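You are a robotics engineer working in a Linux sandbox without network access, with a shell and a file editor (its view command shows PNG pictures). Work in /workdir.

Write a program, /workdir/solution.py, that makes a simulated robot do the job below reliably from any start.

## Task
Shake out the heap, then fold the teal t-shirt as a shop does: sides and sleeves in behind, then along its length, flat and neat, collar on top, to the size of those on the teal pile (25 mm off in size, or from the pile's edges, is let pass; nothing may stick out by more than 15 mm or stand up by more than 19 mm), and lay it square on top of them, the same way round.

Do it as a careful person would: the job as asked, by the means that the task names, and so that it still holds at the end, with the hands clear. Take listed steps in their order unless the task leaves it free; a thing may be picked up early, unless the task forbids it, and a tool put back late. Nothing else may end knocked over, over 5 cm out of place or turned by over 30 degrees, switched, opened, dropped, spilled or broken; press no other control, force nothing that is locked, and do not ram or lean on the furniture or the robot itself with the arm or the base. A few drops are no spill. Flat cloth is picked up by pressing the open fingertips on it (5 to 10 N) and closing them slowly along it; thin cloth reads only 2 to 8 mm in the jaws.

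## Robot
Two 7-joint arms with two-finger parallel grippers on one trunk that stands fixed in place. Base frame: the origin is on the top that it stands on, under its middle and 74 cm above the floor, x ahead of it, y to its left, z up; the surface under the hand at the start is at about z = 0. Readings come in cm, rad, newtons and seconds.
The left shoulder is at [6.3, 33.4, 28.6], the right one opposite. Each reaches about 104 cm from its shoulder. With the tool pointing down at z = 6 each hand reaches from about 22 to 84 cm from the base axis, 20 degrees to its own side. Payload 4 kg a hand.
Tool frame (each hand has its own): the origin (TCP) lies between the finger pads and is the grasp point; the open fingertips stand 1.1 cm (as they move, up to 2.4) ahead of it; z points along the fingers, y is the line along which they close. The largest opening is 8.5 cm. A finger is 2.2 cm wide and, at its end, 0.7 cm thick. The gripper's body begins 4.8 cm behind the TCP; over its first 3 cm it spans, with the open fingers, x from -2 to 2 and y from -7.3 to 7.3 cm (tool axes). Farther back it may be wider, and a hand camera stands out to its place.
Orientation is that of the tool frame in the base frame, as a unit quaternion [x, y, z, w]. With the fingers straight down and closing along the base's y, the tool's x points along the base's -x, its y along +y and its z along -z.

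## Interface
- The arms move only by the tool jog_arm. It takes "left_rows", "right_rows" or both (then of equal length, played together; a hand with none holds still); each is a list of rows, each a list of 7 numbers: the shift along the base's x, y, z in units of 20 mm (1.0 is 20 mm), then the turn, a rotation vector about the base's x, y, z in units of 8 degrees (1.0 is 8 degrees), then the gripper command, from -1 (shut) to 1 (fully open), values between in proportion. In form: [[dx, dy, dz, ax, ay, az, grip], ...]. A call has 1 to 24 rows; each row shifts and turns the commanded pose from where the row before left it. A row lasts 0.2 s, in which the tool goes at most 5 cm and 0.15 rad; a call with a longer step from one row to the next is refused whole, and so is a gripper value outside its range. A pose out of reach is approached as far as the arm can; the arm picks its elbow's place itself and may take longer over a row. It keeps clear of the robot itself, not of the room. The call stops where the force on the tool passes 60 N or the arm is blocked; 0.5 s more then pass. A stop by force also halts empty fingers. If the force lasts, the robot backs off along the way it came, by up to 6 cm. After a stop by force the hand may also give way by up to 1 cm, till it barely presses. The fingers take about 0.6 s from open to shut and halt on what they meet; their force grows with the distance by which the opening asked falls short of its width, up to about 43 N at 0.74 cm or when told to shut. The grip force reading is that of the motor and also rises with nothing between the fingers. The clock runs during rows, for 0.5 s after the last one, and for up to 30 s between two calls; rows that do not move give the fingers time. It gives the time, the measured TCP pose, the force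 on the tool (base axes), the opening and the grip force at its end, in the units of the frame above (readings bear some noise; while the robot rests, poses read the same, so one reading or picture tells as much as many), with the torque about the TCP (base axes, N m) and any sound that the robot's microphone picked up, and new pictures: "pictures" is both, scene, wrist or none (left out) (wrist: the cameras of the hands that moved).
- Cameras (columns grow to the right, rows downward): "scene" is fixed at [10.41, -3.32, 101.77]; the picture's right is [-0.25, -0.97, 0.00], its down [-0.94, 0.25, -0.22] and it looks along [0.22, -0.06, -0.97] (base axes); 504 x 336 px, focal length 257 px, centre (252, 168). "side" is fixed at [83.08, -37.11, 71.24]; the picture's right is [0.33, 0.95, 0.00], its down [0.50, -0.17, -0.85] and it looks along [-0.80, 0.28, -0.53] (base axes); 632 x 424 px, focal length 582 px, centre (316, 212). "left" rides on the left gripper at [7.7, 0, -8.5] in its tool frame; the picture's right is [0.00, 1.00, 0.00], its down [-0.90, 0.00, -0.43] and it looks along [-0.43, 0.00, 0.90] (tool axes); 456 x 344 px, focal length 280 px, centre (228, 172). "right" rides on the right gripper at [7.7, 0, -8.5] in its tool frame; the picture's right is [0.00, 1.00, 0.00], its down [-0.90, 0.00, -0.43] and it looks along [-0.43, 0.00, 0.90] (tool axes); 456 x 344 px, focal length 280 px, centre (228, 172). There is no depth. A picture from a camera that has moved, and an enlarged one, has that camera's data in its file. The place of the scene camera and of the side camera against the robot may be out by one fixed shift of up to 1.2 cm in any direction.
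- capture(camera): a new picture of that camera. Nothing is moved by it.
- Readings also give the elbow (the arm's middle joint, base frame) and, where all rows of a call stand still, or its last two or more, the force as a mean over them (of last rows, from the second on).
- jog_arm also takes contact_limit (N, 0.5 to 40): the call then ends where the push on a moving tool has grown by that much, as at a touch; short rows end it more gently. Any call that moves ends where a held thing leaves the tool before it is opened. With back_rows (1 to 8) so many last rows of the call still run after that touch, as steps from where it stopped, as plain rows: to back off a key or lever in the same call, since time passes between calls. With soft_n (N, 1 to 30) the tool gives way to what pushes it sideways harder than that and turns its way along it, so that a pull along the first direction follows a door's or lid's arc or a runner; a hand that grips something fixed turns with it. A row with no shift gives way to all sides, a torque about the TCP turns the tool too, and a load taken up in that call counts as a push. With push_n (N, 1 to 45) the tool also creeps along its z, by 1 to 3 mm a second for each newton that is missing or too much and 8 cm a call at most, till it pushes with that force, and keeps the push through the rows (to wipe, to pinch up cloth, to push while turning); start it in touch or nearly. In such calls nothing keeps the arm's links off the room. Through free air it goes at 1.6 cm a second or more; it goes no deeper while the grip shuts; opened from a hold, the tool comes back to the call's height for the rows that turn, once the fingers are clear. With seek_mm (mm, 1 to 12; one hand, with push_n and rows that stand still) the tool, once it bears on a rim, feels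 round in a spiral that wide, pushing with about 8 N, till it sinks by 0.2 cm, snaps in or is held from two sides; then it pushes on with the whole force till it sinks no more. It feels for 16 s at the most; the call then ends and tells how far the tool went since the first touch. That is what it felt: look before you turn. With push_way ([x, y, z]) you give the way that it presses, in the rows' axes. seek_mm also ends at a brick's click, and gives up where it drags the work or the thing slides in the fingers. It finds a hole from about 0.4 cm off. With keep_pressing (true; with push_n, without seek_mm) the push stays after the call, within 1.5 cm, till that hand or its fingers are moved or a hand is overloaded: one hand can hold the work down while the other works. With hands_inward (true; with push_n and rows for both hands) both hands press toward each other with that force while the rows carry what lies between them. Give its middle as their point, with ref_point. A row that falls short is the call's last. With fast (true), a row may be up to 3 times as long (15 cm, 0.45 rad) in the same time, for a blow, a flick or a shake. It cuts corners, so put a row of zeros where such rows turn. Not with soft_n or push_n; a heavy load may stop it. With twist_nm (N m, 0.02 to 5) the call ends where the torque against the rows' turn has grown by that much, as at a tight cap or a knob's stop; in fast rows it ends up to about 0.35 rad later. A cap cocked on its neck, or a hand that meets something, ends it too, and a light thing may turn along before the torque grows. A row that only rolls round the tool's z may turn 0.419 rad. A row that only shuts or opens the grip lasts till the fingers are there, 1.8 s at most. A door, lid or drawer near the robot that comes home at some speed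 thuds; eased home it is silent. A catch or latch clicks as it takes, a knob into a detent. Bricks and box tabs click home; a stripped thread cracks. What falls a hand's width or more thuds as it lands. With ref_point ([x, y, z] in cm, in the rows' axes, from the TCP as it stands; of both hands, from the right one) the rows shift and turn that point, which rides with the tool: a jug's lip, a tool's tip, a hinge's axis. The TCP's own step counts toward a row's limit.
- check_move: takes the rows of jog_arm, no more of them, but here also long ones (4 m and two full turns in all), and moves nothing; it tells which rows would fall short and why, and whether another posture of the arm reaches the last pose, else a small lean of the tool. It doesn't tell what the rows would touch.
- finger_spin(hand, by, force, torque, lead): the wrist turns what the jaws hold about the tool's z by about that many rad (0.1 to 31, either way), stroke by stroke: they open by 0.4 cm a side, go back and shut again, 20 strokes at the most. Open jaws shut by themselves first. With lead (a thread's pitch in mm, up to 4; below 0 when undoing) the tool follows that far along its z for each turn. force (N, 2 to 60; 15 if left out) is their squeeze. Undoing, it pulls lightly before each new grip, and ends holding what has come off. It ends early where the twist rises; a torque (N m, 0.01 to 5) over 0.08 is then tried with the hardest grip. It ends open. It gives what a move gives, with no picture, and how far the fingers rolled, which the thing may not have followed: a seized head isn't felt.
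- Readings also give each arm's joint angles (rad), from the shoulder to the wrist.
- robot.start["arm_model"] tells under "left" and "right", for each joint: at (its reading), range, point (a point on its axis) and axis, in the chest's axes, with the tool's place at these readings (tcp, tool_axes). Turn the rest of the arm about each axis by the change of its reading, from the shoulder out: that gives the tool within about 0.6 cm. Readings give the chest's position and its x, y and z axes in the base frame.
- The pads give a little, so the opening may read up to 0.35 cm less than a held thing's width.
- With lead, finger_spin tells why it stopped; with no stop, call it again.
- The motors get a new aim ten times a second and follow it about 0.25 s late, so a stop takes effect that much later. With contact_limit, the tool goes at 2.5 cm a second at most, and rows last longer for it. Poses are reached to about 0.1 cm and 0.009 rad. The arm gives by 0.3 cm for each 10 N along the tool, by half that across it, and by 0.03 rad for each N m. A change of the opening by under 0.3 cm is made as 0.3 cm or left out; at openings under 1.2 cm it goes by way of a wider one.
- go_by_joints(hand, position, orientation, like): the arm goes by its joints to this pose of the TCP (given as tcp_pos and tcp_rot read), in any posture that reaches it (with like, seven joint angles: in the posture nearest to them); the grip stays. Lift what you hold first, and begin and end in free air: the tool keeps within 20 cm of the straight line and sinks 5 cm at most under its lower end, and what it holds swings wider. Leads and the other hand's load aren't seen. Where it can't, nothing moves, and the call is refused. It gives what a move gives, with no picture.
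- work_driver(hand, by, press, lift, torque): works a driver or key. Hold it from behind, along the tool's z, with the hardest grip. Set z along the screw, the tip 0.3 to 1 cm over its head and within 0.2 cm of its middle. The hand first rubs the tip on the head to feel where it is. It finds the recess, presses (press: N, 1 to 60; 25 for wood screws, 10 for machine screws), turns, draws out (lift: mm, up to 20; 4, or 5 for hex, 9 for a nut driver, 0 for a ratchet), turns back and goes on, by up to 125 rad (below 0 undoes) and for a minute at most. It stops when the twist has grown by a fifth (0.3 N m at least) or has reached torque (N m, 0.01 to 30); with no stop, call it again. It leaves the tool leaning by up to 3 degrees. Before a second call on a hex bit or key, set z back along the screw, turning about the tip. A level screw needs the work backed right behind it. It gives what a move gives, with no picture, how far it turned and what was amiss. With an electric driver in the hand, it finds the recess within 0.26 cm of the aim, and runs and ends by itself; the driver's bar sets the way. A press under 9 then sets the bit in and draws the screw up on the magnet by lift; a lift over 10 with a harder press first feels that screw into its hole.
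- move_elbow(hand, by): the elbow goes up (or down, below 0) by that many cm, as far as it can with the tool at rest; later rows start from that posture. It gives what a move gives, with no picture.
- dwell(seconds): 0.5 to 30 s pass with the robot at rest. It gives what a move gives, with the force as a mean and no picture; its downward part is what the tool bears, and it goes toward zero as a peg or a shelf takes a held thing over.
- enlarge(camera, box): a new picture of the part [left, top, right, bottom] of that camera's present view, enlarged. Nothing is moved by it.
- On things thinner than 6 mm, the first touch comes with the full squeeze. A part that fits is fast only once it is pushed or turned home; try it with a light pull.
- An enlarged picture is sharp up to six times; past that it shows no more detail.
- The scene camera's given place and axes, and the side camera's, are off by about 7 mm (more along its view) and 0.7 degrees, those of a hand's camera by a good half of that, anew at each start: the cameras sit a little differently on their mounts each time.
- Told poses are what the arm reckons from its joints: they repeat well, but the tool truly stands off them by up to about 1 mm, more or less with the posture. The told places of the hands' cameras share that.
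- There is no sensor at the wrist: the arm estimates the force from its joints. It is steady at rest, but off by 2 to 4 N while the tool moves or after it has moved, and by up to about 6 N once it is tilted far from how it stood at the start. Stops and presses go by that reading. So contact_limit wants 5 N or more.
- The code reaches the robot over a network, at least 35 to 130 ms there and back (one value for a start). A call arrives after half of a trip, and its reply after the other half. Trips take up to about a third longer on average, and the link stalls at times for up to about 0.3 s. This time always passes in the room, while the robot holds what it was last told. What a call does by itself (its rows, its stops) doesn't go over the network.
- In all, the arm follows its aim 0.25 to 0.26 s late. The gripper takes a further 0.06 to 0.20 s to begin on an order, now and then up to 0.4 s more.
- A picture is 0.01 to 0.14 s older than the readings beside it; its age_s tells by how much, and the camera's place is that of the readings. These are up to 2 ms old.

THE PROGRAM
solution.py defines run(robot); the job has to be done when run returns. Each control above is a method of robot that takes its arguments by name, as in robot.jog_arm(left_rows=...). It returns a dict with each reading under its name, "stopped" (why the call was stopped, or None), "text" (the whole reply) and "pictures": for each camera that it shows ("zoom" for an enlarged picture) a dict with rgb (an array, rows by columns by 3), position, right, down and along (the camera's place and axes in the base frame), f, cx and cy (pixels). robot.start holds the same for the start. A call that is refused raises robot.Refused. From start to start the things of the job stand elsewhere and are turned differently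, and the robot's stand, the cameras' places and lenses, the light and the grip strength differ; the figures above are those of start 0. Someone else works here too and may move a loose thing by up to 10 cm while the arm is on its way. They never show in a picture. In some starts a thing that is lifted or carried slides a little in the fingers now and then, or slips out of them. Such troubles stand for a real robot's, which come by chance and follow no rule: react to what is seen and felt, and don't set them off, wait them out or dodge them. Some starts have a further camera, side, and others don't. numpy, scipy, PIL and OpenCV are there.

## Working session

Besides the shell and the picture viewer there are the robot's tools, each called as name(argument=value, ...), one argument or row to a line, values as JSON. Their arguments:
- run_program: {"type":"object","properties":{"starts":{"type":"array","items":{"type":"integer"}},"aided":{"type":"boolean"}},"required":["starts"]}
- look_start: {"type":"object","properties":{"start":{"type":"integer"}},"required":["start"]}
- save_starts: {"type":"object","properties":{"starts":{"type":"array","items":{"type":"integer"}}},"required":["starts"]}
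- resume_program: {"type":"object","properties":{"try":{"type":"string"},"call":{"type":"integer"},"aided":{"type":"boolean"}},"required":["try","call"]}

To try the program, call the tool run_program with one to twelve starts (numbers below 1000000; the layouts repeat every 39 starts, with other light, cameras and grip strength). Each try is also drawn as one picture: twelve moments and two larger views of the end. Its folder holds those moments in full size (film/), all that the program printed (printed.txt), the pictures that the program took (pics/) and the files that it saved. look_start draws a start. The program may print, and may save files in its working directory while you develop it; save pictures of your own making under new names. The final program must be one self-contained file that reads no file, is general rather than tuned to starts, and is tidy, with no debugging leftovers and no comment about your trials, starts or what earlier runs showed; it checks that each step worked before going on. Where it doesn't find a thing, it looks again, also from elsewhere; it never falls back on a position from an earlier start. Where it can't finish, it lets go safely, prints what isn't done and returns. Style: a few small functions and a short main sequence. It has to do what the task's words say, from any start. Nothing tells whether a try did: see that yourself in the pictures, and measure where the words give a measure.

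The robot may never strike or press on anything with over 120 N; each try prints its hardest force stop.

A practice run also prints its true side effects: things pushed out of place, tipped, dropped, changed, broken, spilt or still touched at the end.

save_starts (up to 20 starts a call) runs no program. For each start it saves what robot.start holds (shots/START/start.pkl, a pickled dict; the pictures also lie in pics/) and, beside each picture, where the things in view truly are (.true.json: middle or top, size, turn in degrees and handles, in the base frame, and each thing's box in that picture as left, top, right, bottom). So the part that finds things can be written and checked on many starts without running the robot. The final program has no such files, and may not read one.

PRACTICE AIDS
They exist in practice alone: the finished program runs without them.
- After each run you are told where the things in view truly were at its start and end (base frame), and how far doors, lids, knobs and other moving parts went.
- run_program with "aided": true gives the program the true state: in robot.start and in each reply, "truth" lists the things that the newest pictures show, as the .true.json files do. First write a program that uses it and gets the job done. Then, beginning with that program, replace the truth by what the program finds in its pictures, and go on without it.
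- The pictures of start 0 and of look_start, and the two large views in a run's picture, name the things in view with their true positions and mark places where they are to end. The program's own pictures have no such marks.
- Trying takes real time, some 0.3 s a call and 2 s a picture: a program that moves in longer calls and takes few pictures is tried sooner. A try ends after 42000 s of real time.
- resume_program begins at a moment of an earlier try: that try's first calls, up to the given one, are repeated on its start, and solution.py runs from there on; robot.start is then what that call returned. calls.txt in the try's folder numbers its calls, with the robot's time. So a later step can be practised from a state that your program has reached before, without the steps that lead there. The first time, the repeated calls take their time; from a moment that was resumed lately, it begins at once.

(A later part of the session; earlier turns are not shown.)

View /tmp/a.png

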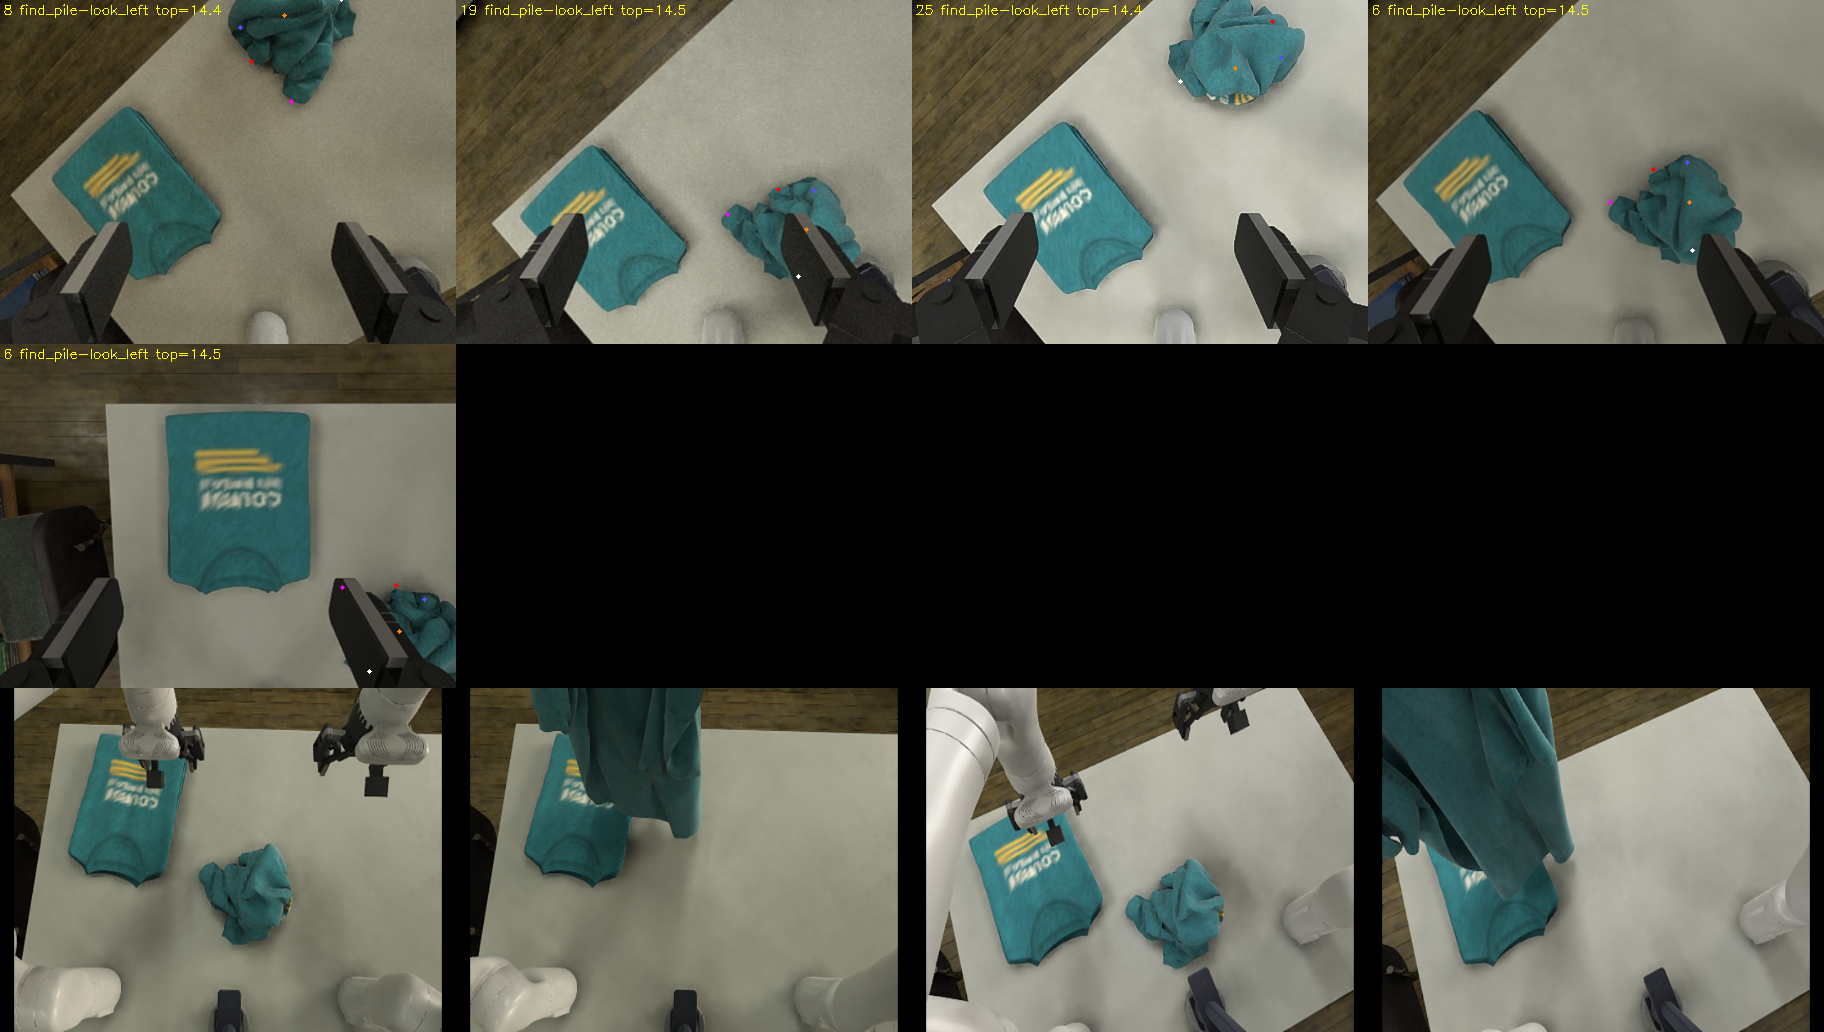

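```bash
cd /workdir; ls; wc -l src/*.py tools/*.py; cat src/core.py
```

```text
model
pics
runs
shots
solution.py
src
start0
tools
view
   98 src/arms.py
  128 src/base.py
  225 src/core.py
   82 src/dev.py
   11 src/e1.py
   20 src/e2.py
   64 src/e3.py
  204 src/e4.py
    4 src/ident.py
  239 src/main.py
   15 src/plan.py
    1 src/st.py
   33 tools/common.py
   96 tools/fake.py
   15 tools/faketruth.py
   12 tools/k0.py
   14 tools/lg.py
   15 tools/pics.py
   21 tools/pk.py
   34 tools/rp.py
   19 tools/sheet.py
   17 tools/sheet2.py
   36 tools/stereo.py
    8 tools/t1.py
    8 tools/t2.py
 1419 total
"""Shake out a heaped t-shirt, fold it like those on the pile and lay it on top of them.

Lengths are in cm and headings in degrees from the base's x. Places on the shirt are (u, v): u runs
from the collar's points to the hem and v from the middle to the side.
"""
from types import SimpleNamespace

import cv2
import numpy as np
from scipy import ndimage, optimize
from scipy.spatial.transform import Rotation

HANDS = ("left", "right")
SIDE = {"left": 1, "right": -1}
UP = np.array([0.0, 0.0, 1.0])
CELL = 0.3
CORNER = np.array([0.0, -90.0])

LENGTH, HALF_HEM = 67.5, 22.7
COLLAR = [(2.0, -9.7), (0.0, -7.7), (1.7, -4.5), (2.2, 0.0), (1.7, 4.5), (0.0, 7.7), (2.0, 9.7)]
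SLEEVE = [(28.2, -25.5), (29.8, -29.6), (18.5, -35.2), (16.5, -34.8), (6.8, -20.8), (4.5, -15.5)]


class Trouble(Exception):
    """A step did not work."""


# ---------------------------------------------------------------- geometry

def unit(v):
    return np.asarray(v, float) / (np.linalg.norm(v) + 1e-12)


def way(heading):
    return np.array([np.cos(np.radians(heading)), np.sin(np.radians(heading)), 0.0])


def bearing(v):
    return np.degrees(np.arctan2(v[1], v[0]))


def at_height(p, z=0.0):
    return np.array([p[0], p[1], z], float)


def tool(fingers, camera):
    """Tool orientation from the way the fingers point and the side that the camera is on."""
    z = unit(fingers)
    y = unit(np.cross(z, camera))
    return Rotation.from_matrix(np.column_stack([np.cross(y, z), y, z]))


def posture(hand, p, rot):
    """Joint angles that reach a pose with the elbow on top."""
    side, axes, upper, fore = SIDE[hand], rot.as_matrix(), 42.08, 31.44
    wrist = np.asarray(p, float) - 30.95 * axes[:, 2] - [6.0, 33.0 * side, 28.57]
    d, swing = np.linalg.norm(wrist), np.arctan2(wrist[1], wrist[0])
    q4 = np.arccos(np.clip((d * d - upper ** 2 - fore ** 2) / (2 * upper * fore), -1, 1))
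    q2 = np.arccos(wrist[2] / d) - np.arctan2(fore * np.sin(q4), upper + fore * np.cos(q4))
    m = Rotation.from_euler("ZY", [swing, q2 + q4]).as_matrix().T @ axes * [-1, -1, 1]
    q5, q6, q7 = np.arctan2(m[1, 2], m[0, 2]), np.arccos(np.clip(m[2, 2], -1, 1)), np.arctan2(m[2, 1], -m[2, 0])
    if abs(q5) > 2.2:
        q5, q6, q7 = q5 - np.pi * np.sign(q5), -q6, q7 - np.pi * np.sign(q7)
    return np.array([-side * swing, q2, 0.0, q4, side * q5, q6, side * q7])


def aim(hand, p, rot, lean=0, level=False):
    """The orientation nearest to rot, leant outward by lean, that the arm can hold at p.

    rot may be the camera's heading, for fingers that point down. With level, the jaws' line stays as it is if it can.
    """
    rot = rot if isinstance(rot, Rotation) else tool(-UP, way(rot))
    outward = np.cross(unit([p[0] - 6.0, p[1] - 33.0 * SIDE[hand], 0.0]), UP)
    tilts = [(rot.apply([0, 1, 0]), t) for t in sorted(range(-45, 46, 3), key=abs) if level]
    tilts += [(outward, t) for t in sorted(range(-60, 125, 3), key=lambda t: abs(t - lean))]
    best = (-np.inf, None)
    for axis, tilt in tilts:
        tilted = Rotation.from_rotvec(axis * np.radians(tilt)) * rot
        q = posture(hand, p, tilted)
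        room = min(2.38 - q[3], q[3] - 0.52, 1.92 - abs(q[5]), q[1] + 0.8)
        if room >= 0:
            return tilted
        best = max(best, (room, tilted), key=lambda b: b[0])
    return best[1]


def view_pose(eye, target, top=(1.0, 0.0, 0.0)):
    """Tool pose that puts a hand camera at eye, looking at target."""
    along = unit(np.subtract(target, eye))
    rot = tool(along, top) * Rotation.from_euler("y", 25.5, degrees=True)
    return np.asarray(eye, float) - rot.apply([7.7, 0.0, -8.5]), rot


def meeting_point(lines):
    """The point nearest to lines given as (point, direction)."""
    across = [np.eye(3) - np.outer(unit(d), unit(d)) for _, d in lines]
    return np.linalg.solve(sum(across), sum(a @ p for a, (p, _) in zip(across, lines)))


# ---------------------------------------------------------------- seeing

def colours(pic):
    """Masks of the cloth, print included, and of the print's yellow, and the brightness."""
    r, g, b = cv2.split(cv2.GaussianBlur(np.asarray(pic["rgb"], np.float32), (0, 0), 0.9) + 1.5)
    teal = (r < 0.70 * g) & (b > 0.72 * g) & (b < 1.5 * g)
    teal = ndimage.binary_opening(teal)
    cloth = ndimage.binary_fill_holes(teal)
    return cloth, cloth & (r > 1.25 * b) & (g > 1.15 * b), g


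def rays(pic, cols, rows):
    a, b = (np.asarray(cols) + 0.5 - pic["cx"]) / pic["f"], (np.asarray(rows) + 0.5 - pic["cy"]) / pic["f"]
    return np.multiply.outer(a, pic["right"]) + np.multiply.outer(b, pic["down"]) + pic["along"]


def largest(mask):
    labels, count = ndimage.label(mask)
    return labels == 1 + np.argmax(np.bincount(labels.ravel())[1:]) if count else mask


class Plan:
    """A picture redrawn as seen from straight above, true for what lies at height z."""

    def __init__(self, pic, z=0.5):
        self.eye = np.asarray(pic["position"], float)
        x, y = np.meshgrid(CORNER[0] + CELL * np.arange(310), CORNER[1] + CELL * np.arange(560), indexing="ij")
        self.xyz = np.stack([x, y, np.full_like(x, z)], -1)
        d = self.xyz - self.eye
        depth = np.maximum(d @ pic["along"], 1e-3)
        cols, rows = (np.float32(pic[c] - 0.5 + pic["f"] * (d @ pic[axis]) / depth) for c, axis in (("cx", "right"), ("cy", "down")))
        cloth, yellow, light = (cv2.remap(np.float32(m), cols, rows, cv2.INTER_LINEAR) for m in colours(pic))
        self.cloth, self.yellow, self.light = cloth > 0.5, yellow > 0.5, light
        self.seen = light > 0

    def keep(self, mask):
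        """Take only the largest piece of cloth within mask for the shirt."""
        self.seen &= mask | ~self.cloth
        self.cloth = largest(self.cloth & mask)
        self.yellow &= self.cloth
        if self.cloth.sum() * CELL ** 2 < 150:
            raise Trouble("the shirt is not in sight")
        return self

    def keep_printed(self):
        """Take only the piece of cloth that shows most of the print."""
        labels, _ = ndimage.label(self.cloth)
        shown = np.bincount(labels[self.yellow], minlength=1)
        if shown.max() * CELL ** 2 < 25:
            raise Trouble("the pile is not in sight")
        return self.keep(labels == shown.argmax())

    def inside(self, box, margin):
        d = self.xyz - box.middle
        return ((abs(d @ way(box.heading)) < box.length / 2 + margin)
                & (abs(d @ way(box.heading + 90)) < box.width / 2 + margin))

    def sample(self, image, points):
        cells = (np.asarray(points)[..., :2] - CORNER) / CELL
        return ndimage.map_coordinates(image, np.moveaxis(cells, -1, 0), order=1, output=float)

    def rim(self):
        return self.xyz[self.cloth & ~ndimage.binary_erosion(self.cloth)]

    def edge(self, start, direction):
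        """Where the cloth ends on the way from a point on it."""
        line = start + np.outer(np.arange(0, 90, 0.1), direction)
        return line[np.argmax(self.sample(np.float32(self.cloth), line) < 0.5)]

    def fit(self, outline, headings):
        """Where a part of the shirt's outline lies best: origin, heading of u and how well, up to 1."""
        outline = np.asarray(outline, float)
        run = np.r_[0, np.cumsum(np.linalg.norm(np.diff(outline, axis=0), axis=1))]
        points = np.column_stack([np.interp(np.linspace(0, run[-1], int(run[-1] / 0.7)), run, c) for c in outline.T])
        inward = np.gradient(points, axis=0) @ [[0, -1], [1, 0]] / 0.7
        depth = CELL * (ndimage.distance_transform_edt(self.cloth) - ndimage.distance_transform_edt(~self.cloth))
        depth = ndimage.gaussian_filter(depth, 1)

        def score(origins, heading):
            axes = np.array([way(heading), way(heading + 90)])[:, :2]
            on, within = (self.sample(depth, origins[..., None, :2] + (points + s * inward) @ axes) for s in (0, 1))
            return (np.clip(2 * (within - on), 0, 1) / (1 + (on / 0.7) ** 2)).mean(-1)

        rim, found = self.rim(), []
        for heading in headings:
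            origins = np.concatenate([rim - p @ [way(heading), way(heading + 90)] for p in points[7::16]])
            scores = score(origins, heading)
            found.append((scores.max(), np.r_[origins[scores.argmax(), :2], heading]))
        first = max(found, key=lambda f: f[0])[1]
        best = optimize.minimize(lambda p: -score(p[:2], p[2]), first, method="Nelder-Mead",
                                 options={"initial_simplex": first + np.vstack([np.zeros(3), np.diag([0.5, 0.5, 2])]), "xatol": 0.05, "fatol": 1e-3})
        return at_height(best.x), best.x[2], -best.fun


def lowest_ray(pic, holder):
    """The line of sight to the lowest tip of the cloth that hangs from holder."""
    cloth = colours(pic)[0]
    rows, cols = np.nonzero(cloth)
    d, to_holder = rays(pic, cols, rows), at_height(holder - pic["position"])
    points = d * (to_holder @ to_holder / np.maximum(d @ to_holder, 1e-6))[:, None]
    cloth[rows, cols] = np.linalg.norm(points[:, :2] - to_holder[:2], axis=1) < 24
    hanging = largest(cloth)[rows, cols]
    if hanging.sum() < 300:
        raise Trouble("no cloth hangs from the hand")
    points = points[hanging]
    return np.asarray(pic["position"], float), points[points[:, 2] < points[:, 2].min() + 1.0].mean(0) - 0.6 * UP


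def box_round(plan):
    """The smallest rectangle round the cloth; its heading points from the collar past the print."""
    middle, size, turn = cv2.minAreaRect(np.float32(plan.xyz[plan.cloth][:, :2]))
    middle, heading = at_height(middle), turn + (90 if size[1] > size[0] else 0)
    if plan.yellow.any() and (plan.xyz[plan.yellow].mean(0) - middle) @ way(heading) < 0:
        heading += 180
    return SimpleNamespace(middle=middle, heading=bearing(way(heading)), length=max(size), width=min(size))


def table_end(plan, axis, span):
    """Where the bright table top gives way to the floor, going forward (axis 0) or right (axis 1)."""
    across = plan.xyz[..., 1 - axis]
    light = np.where(plan.seen & ~plan.cloth & (across > span[0]) & (across < span[1]), plan.light, np.nan)
    known = np.isfinite(light).sum(1 - axis) > 20
    places = plan.xyz[..., axis].mean(1 - axis)[known]
    profile = np.nanmedian(np.compress(known, light, axis), 1 - axis)
    drop = np.gradient(ndimage.gaussian_filter1d(profile, 2)) * (1 if axis else -1)
    return places[np.argmax(np.where(abs(places) > 45, drop, 0))]
```

```bash
cd /workdir; cat src/arms.py; cat src/main.py
```

```text
# ---------------------------------------------------------------- moving

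def grip_for(opening):
    return opening / 4.25 - 1


def tip_ahead(opening):
    """How far the fingertips stand ahead of the TCP."""
    return 1.1 + 1.3 * np.sqrt(1 - (opening / 8.5) ** 2)


class Arms:
    """The two arms. A leg of a move maps hands to (place, orientation or camera heading, grip)."""

    def __init__(self, robot):
        self.robot, self.state = robot, robot.start
        self.grip = {hand: 1.0 for hand in HANDS}
        self.wish = {hand: self.rot(hand) for hand in HANDS}

    def pos(self, hand):
        return np.array(self.state[hand + "_tcp_pos"], float)

    def rot(self, hand):
        return Rotation.from_quat(self.state[hand + "_tcp_rot"])

    def go(self, hand, p, rot):
        self.wish[hand], rot = rot, aim(hand, p, rot)
        self.state = self.robot.go_by_joints(hand=hand, position=[float(c) for c in p], orientation=rot.as_quat().tolist(),
                                             like=posture(hand, p, rot).tolist())

    def jog(self, rows, may_stop=False, **options):
        self.state = self.robot.jog_arm(**{hand + "_rows": np.array(r, float).tolist() for hand, r in rows.items()}, **options)
        self.grip.update({hand: r[-1][6] for hand, r in rows.items()})
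        if self.state["stopped"] and not may_stop:
            raise Trouble(self.state["stopped"])

    def move(self, *legs, step=4.5):
        hands = [hand for hand in HANDS if any(hand in leg for leg in legs)]
        now = {hand: (self.pos(hand), self.rot(hand), self.grip[hand]) for hand in hands}
        rows = {hand: [] for hand in hands}
        for leg in legs:
            changes, count = {}, 1
            for hand in hands:
                before = (now[hand][0], self.wish[hand], now[hand][2])
                p, self.wish[hand], grip = (*leg.get(hand, ()), *before[len(leg.get(hand, ())):])
                rot = aim(hand, p, self.wish[hand])
                shift, turn = np.subtract(p, now[hand][0]), (rot * now[hand][1].inv()).as_rotvec(degrees=True)
                changes[hand], now[hand] = np.r_[shift / 2, turn / 8], (np.asarray(p, float), rot, grip)
                count = max(count, int(np.ceil(max(np.linalg.norm(shift) / step, np.linalg.norm(turn) / 8))))
            for hand in hands:
                rows[hand] += [[*changes[hand] / count, now[hand][2]]] * count
        for first in range(0, len(rows[hands[0]]), 24):
            self.jog({hand: rows[hand][first:first + 24] for hand in hands})

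    def set_grip(self, hands, grip):
        self.jog({hand: [[0] * 6 + [grip]] * 2 for hand in hands}, may_stop=True)

    def picture(self, hand):
        return self.robot.capture(camera=hand)["pictures"][hand]

    def look(self, hand, eye, target, top=(1.0, 0.0, 0.0)):
        self.move({hand: (*view_pose(eye, target, top), 1.0)})
        return self.picture(hand)

    def check_hold(self, hands):
        for hand in hands:
            if self.state[hand + "_width"] < 0.1:
                raise Trouble(f"the {hand} hand holds no cloth")

    def pinch(self, targets, opening=5.0, level=0.3):
        """Press the open fingertips on the cloth at each hand's (place, orientation) and draw them together."""
        start = grip_for(opening)
        poses = {hand: (at_height(p, level + tip_ahead(opening) + 0.4), rot) for hand, (p, rot) in targets.items()}
        self.move({hand: (p + 7 * UP, aim(hand, p, rot, level=True), start) for hand, (p, rot) in poses.items()})
        self.move({hand: (p,) for hand, (p, _) in poses.items()}, step=2.5)
        rows = [[0] * 6 + [grip] for grip in [*np.arange(start - 0.2, -1, -0.2), -1, -1]]
        self.jog({hand: rows for hand in targets}, push_n=7, push_way=[0, 0, -1])
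        self.set_grip(targets, -1)
        self.check_hold(targets)

    def release(self, hands, sweep=None, opening=3.5):
        """Let go; with sweep, the fingers lay the held edge over that way as they leave."""
        self.set_grip(hands, grip_for(opening))
        aside = {hand: self.pos(hand) + (0 if sweep is None else sweep[hand]) for hand in hands}
        self.move({hand: (aside[hand],) for hand in hands}, {hand: (aside[hand] + 6 * UP,) for hand in hands}, step=2.0)
        self.move({hand: (aside[hand] + 16 * UP, bearing(self.rot(hand).apply([1, 0, 0]))) for hand in hands})

    def shake(self, hands, times):
        self.jog({hand: [[0, 0, dz, 0, 0, 0, -1] for dz in (-3.5, 0, 3.5, 0) * times] for hand in hands}, fast=True)
        self.check_hold(hands)

    def stretch(self, most):
        """Draw the right hand away until the cloth between the hands is taut, then ease it."""
        self.jog({"right": [[0, -0.5, 0, 0, 0, 0, -1]] * most}, may_stop=True, contact_limit=5)
        self.check_hold(HANDS)
        return self.pos("right")[1] + 1.0


# ---------------------------------------------------------------- looking round

def find_pile(arms):
    """The pile's rectangle and the height of its top, from two views of its print."""
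    lines, eye, target = [], np.array([44.0, 2.0, 62.0]), np.array([42.0, 16.0, 0.0])
    for _ in range(2):
        pic = arms.look("left", eye, target, eye - [6.0, 33.0, eye[2]] if not lines else (1.0, 0.0, 0.0))
        plan = Plan(pic, 3.0).keep_printed()
        mark = plan.xyz[plan.yellow].mean(0)
        lines.append((plan.eye, mark - plan.eye))
        eye, target = at_height(mark, 58) - [3, 0, 0], at_height(mark) - [11, 0, 0]
    top = meeting_point(lines)[2]
    pile = box_round(Plan(pic, top - 0.7).keep_printed())
    pile.top, pile.far = top, table_end(Plan(pic, 0.0), 0, (pile.middle[1] - 45, pile.middle[1] - 20))
    pile.collar_y = pile.middle[1] - 23
    return pile


def see_shirt(pic, pile, z=0.5):
    plan = Plan(pic, z)
    pile_seen = SimpleNamespace(**vars(pile))
    pile_seen.middle = pile.middle + (pile.middle - at_height(plan.eye)) * 0.5 * pile.top / (plan.eye[2] - pile.top)
    return plan.keep(~plan.inside(pile_seen, 1.5))


def overview(arms, pile):
    y = pile.collar_y - 33
    arms.move({"left": ([38, pile.middle[1] + 6, 42], 0, 1), "right": ([40, min(y, -25), 45], -10, 1)})
    plan = see_shirt(arms.look("right", [38, y, 73], [36, y, 0]), pile)
    arms.move({"right": ([42, -36, 40], -20)})
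    return plan


def find_tip(arms, pile, hand, middle):
    """A place just inside the end of cloth that sticks out farthest from the heap, and the way that it points."""
    eye = np.array([max(middle[0], 30), middle[1], 55])
    plan = see_shirt(arms.look(hand, eye, at_height(middle) - [3, 0, 0], at_height(eye) - [6, 33 * SIDE[hand], 0]), pile, 1.0)
    middle, rim = plan.xyz[plan.cloth].mean(0), plan.rim()
    reach = np.linalg.norm(rim - middle, axis=1)
    tip = rim[np.linalg.norm(rim - rim[reach.argmax()], axis=1) < 1.5].mean(0)
    out = unit(tip - middle)
    return tip - 2.8 * out, bearing(out)


def facing(hand, p, heading):
    """Of heading and its opposite, the one that puts the camera on the side away from the arm's base."""
    outward = bearing(np.subtract(p, [6, 33 * SIDE[hand], 0]))
    return outward + (heading - outward + 90) % 180 - 90


# ---------------------------------------------------------------- the steps

def lift_heap(arms, pile):
    plan = overview(arms, pile)
    middle = plan.xyz[plan.cloth].mean(0)
    if np.hypot(middle[0] - 6, middle[1] - 33) > 60:
        p, heading = find_tip(arms, pile, "right", middle)
        arms.pinch({"right": (p, facing("right", p, heading))})
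        arms.move({"right": (at_height(p, 14),)}, {"right": ([36, 0, 9], 20)}, {"right": ([33, 4, 4],)})
        arms.release(["right"])
        plan = overview(arms, pile)
        middle = plan.xyz[plan.cloth].mean(0)
    arms.go("right", [58, -40, 27], CATCH)
    p, heading = find_tip(arms, pile, "left", middle)
    arms.pinch({"left": (p, facing("left", p, heading))})
    arms.move({"left": (at_height(p, 20),)}, {"left": ([42, -2, 60], -40)}, {"left": ([48, -6, 99], -40)})
    arms.shake(["left"], 1)


CATCH = tool([0.2, 1, 0], -UP)


def catch_lowest(arms):
    """Take the hanging cloth's lowest tip with the right hand; gives the hanging length."""
    holder, ahead = arms.pos("left"), CATCH.apply([0, 0, 1])
    arms.state = arms.robot.dwell(seconds=1.0)
    first = lowest_ray(arms.picture("right"), holder)
    arms.move({"right": (sum(first) - 15 * ahead + 1.8 * UP, CATCH, 1)})
    tip = meeting_point([first, lowest_ray(arms.picture("right"), holder)])
    note("tip", first=sum(first), tip=tip)
    if np.linalg.norm(tip - sum(first)) > 12:
        raise Trouble("the lowest tip does not hang still")
    arms.move({"right": (tip - 9 * ahead + 2 * UP,)}, {"right": (tip + 0.5 * ahead + 2 * UP,)}, step=3)
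    arms.set_grip(["right"], -1)
    arms.check_hold(HANDS)
    return np.linalg.norm(holder - tip)


def lay_diagonal(arms, pile, length):
    x1 = min(62, pile.far - 5)
    x0, left = max(25, x1 - 34), min(20, pile.middle[1] - 14)

    def both(x, z):
        return {"left": ([x, left, z], 0), "right": ([x, left - min(68, length - 7), z], -90)}

    arms.move({"left": ([40, 4, 80], -10), "right": ([42, -33, 42], tool([0.4, 0.8, -1], [0, -1, 0]))}, both(x0, 54))
    arms.shake(HANDS, 1)
    arms.move(both(x0 + 2, 44), both(x1, 13))
    arms.set_grip(["left"], 0.2)
    arms.move({"left": ([x1 - 6, left - 6, 30], -10, 1)})
    return see_shirt(arms.look("left", [x1 - 18, left - 24, 52], [x1 - 27, left - 24, 0], [1, -0.5, 0]), pile)


def along_y(left, right, rise=0.0):
    """Legs for two hands that hold a line of the shirt across the robot."""
    def both(x, z, lean=0):
        rot = Rotation.from_euler("y", lean, degrees=True) * tool(-UP, way(-90))
        return {"left": ([x, left, z], rot), "right": ([x, right, z + rise], rot)}
    return both


def spread(arms, pile, plan):
    origin, heading, score = plan.fit(SLEEVE, range(-90, 10, 3))
    note("diagonal", neck=origin + 2.2 * way(heading), heading=heading, score=score)
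    p, left = origin + 8.8 * way(heading) + 21 * way(heading - 90), pile.collar_y - 8.5
    arms.pinch({"left": (p, heading)})
    arms.move({"left": (p + [3, 3, 20], heading - 15), "right": ([52, left - 52, 26], -90)}, along_y(left, left - 54, 1.5)(42, 59))
    both = along_y(left, arms.stretch(9), 1.5)
    arms.move(both(42, 59))
    arms.shake(HANDS, 2)
    x = max(14, pile.far - 52)
    arms.move(both(pile.far + 8, 54), both(pile.far + 9, 27), both(pile.far - 12, 15), both(x + 2, 7), both(x, 3.5))
    arms.release(HANDS)
    return overview(arms, pile)


def fold_sides(arms, pile, plan):
    half = V.width / 2
    origin, heading, score = plan.fit([(3.5, -13)] + COLLAR + [(4.3, 15)], range(-111, -66, 3))
    u, v = way(heading), way(heading + 90)
    low = plan.edge(origin + 30 * u + 5 * v, u) - 8 * u
    far = plan.edge(low, v)
    on_line = far - (HALF_HEM + 0.3 - half) * v
    shoulder = origin + 6 * u + half * v
    u = unit(on_line - shoulder)
    hem = plan.edge(on_line - 8 * u, u) - 2.5 * u
    note("flat", neck=origin + 2.2 * way(heading), heading=heading, score=score, far=far, shoulder=shoulder, hem=hem, yellow=plan.yellow.sum() * CELL ** 2)
    arms.pinch({"left": (shoulder, bearing(u)), "right": (hem, bearing(u))}, opening=V.ridge)
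    left = pile.collar_y - 6
    both = along_y(left, left - min(np.linalg.norm(hem - shoulder) - 1, 57))
    arms.move(both((shoulder[0] + hem[0]) / 2 - 6, 20), both(48, 58))
    both = along_y(left, arms.stretch(8))
    arms.move(both(48, 58))
    arms.shake(HANDS, 1)
    x = np.clip(pile.far - 44, 18, V.xmax)
    arms.move(both(pile.far + 8, 54), both(pile.far + 9, 27), both(x, 26))
    peek("dragged")
    fold = x + 17.7 - (HALF_HEM - half) - 0.7
    arms.move(both(fold + 1, V.width), both(fold + 10, V.width - 6), both(fold + V.width - 5, 8, 0.6 * V.lean), both(fold + V.width - 2.2, 3.6, V.lean), step=3)
    peek("folded")
    arms.release(HANDS, {hand: np.array([4.0, 0, 0.5]) for hand in HANDS}, 2.5)
    return overview(arms, pile)


def abreast(middle, z, heading, half, camera=0, pitch=0, lean=0):
    """A leg for two hands side by side across heading."""
    rot = Rotation.from_rotvec(np.radians(pitch) * way(heading - 90)) * tool(-UP, way(heading + camera))
    leg = {}
    for hand in HANDS:
        p = at_height(middle, z) + SIDE[hand] * half * way(heading + 90)
        splay = Rotation.from_rotvec(np.radians(22 if camera and hand == "right" else 0) * way(heading))
        leg[hand] = (p, aim(hand, p, splay * rot, lean) if lean else splay * rot)
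    return leg


def fold_length(arms, pile, plan):
    box = box_round(plan)
    heading = -90 + (box.heading + 180) % 180 - 90
    neck, _, score = plan.fit(COLLAR, heading + np.arange(-9, 10, 3))
    u, v = way(heading), way(heading + 90)
    origin = box.middle + u * ((neck - box.middle) @ u)
    sides = {d: [plan.edge(origin + d * u, s * v) for s in (1, -1)] for d in (8, 14, 20, 28, 37, 50, 62)}
    note("strip", neck=neck + 2.2 * u, score=score, off=(neck - origin) @ v, box=box, widths=[np.linalg.norm(a - b) for a, b in sides.values()],
         mids=[((a + b) / 2 - origin) @ v for a, b in sides.values()])
    e, m, top, length = way(pile.heading), pile.middle, pile.top, 37.2
    half = V.half or np.linalg.norm(np.subtract(*sides[8])) / 2 - 1.5
    if V.kind == "V":
        at = np.mean(sides[8], 0) + (V.u0 - 8) * u
        arms.pinch(abreast(at, 3, heading, half, V.cam, V.pitch), V.opening, 0.8)
        mid = np.array([max(at[0], 42), at[1] - 8, 0])
        hang = LENGTH - V.u0
        arms.move(abreast(at + 8 * u, 22, heading, half, V.cam, V.pitch, 20), abreast(mid, 48, 0.6 * heading, half, V.cam, V.pitch / 2, 32),
                  abreast(mid + [2, 4, 0], hang + 9, 0.15 * heading, half, V.cam))
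        peek("up")
        fold, rest = length / 2, length - V.u0
        hem = fold - (LENGTH - length - 2)

        def over(x, z):
            return abreast(m + x * e, top + z, pile.heading, half, V.cam)

        arms.move(over(hem + 1, hang + 4), step=3)
        peek("over")
        arms.move(over(hem + 2, hang), over(hem + 12, hang - 7), over(fold + 3, rest + 3), step=3)
        peek("hem")
        arms.move(*[over(fold - r * np.cos(np.radians(t)), 3.2 + r * np.sin(np.radians(t)))
                    for t, r in ((75, rest - 2), (55, rest - 3), (35, rest - 2.5), (15, rest - 0.5), (1, rest))], step=3)
        sweep = {hand: SIDE[hand] * 3.5 * way(pile.heading + 90) for hand in HANDS} if not V.half else None
        if V.cam:
            sweep = {hand: -4 * e for hand in HANDS}
    else:
        at = np.mean(sides[37], 0) + (length + 0.5 - 37) * u
        arms.pinch(abreast(at, 3, heading, half, V.cam), V.opening, 0.8)
        arms.move(abreast(at - 5 * u, 20, heading, half, V.cam, 0, 32), abreast([42, pile.collar_y - 20], 44, heading / 2, half, V.cam, 0, 32))
        peek("up")

        def over(x, z):
            return abreast(m + x * e, top + z, pile.heading, half, V.cam)

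        arms.move(over(-length / 2 + 1.5, length + 3.5), step=3)
        peek("over")
        arms.move(over(-length / 2 + 2.5, length), over(-length / 2 + 12, length - 7), over(length / 2 - 4, 8), over(length / 2 - 2, 4), step=3)
        sweep = {hand: 4 * e for hand in HANDS} if V.cam else None
    peek("put")
    places = {hand: arms.pos(hand) for hand in HANDS}
    if V.spread:
        rows = [[0] * 6 + [grip] for grip in [-1, -1, *np.arange(-0.8, grip_for(V.opening + 1.5), 0.2)]]
        arms.jog({hand: rows for hand in HANDS}, may_stop=True, push_n=V.spread, push_way=[0, 0, -1])
        arms.release(HANDS, None, V.opening + 1.5)
    else:
        arms.release(HANDS, sweep, 2.5 if sweep else 4)
    return places


def do_job(robot):
    arms = Arms(robot)
    arms.go("right", [45, -50, 45], 0)
    arms.go("left", [44, 12, 48], -20)
    pile = find_pile(arms)
    note("pile", pile=pile)
    lift_heap(arms, pile)
    length = catch_lowest(arms)
    note("caught", length=length)
    plan = lay_diagonal(arms, pile, length)
    plan = spread(arms, pile, plan)
    plan = fold_sides(arms, pile, plan)
    places = fold_length(arms, pile, plan)
    after(arms, pile, places)
```

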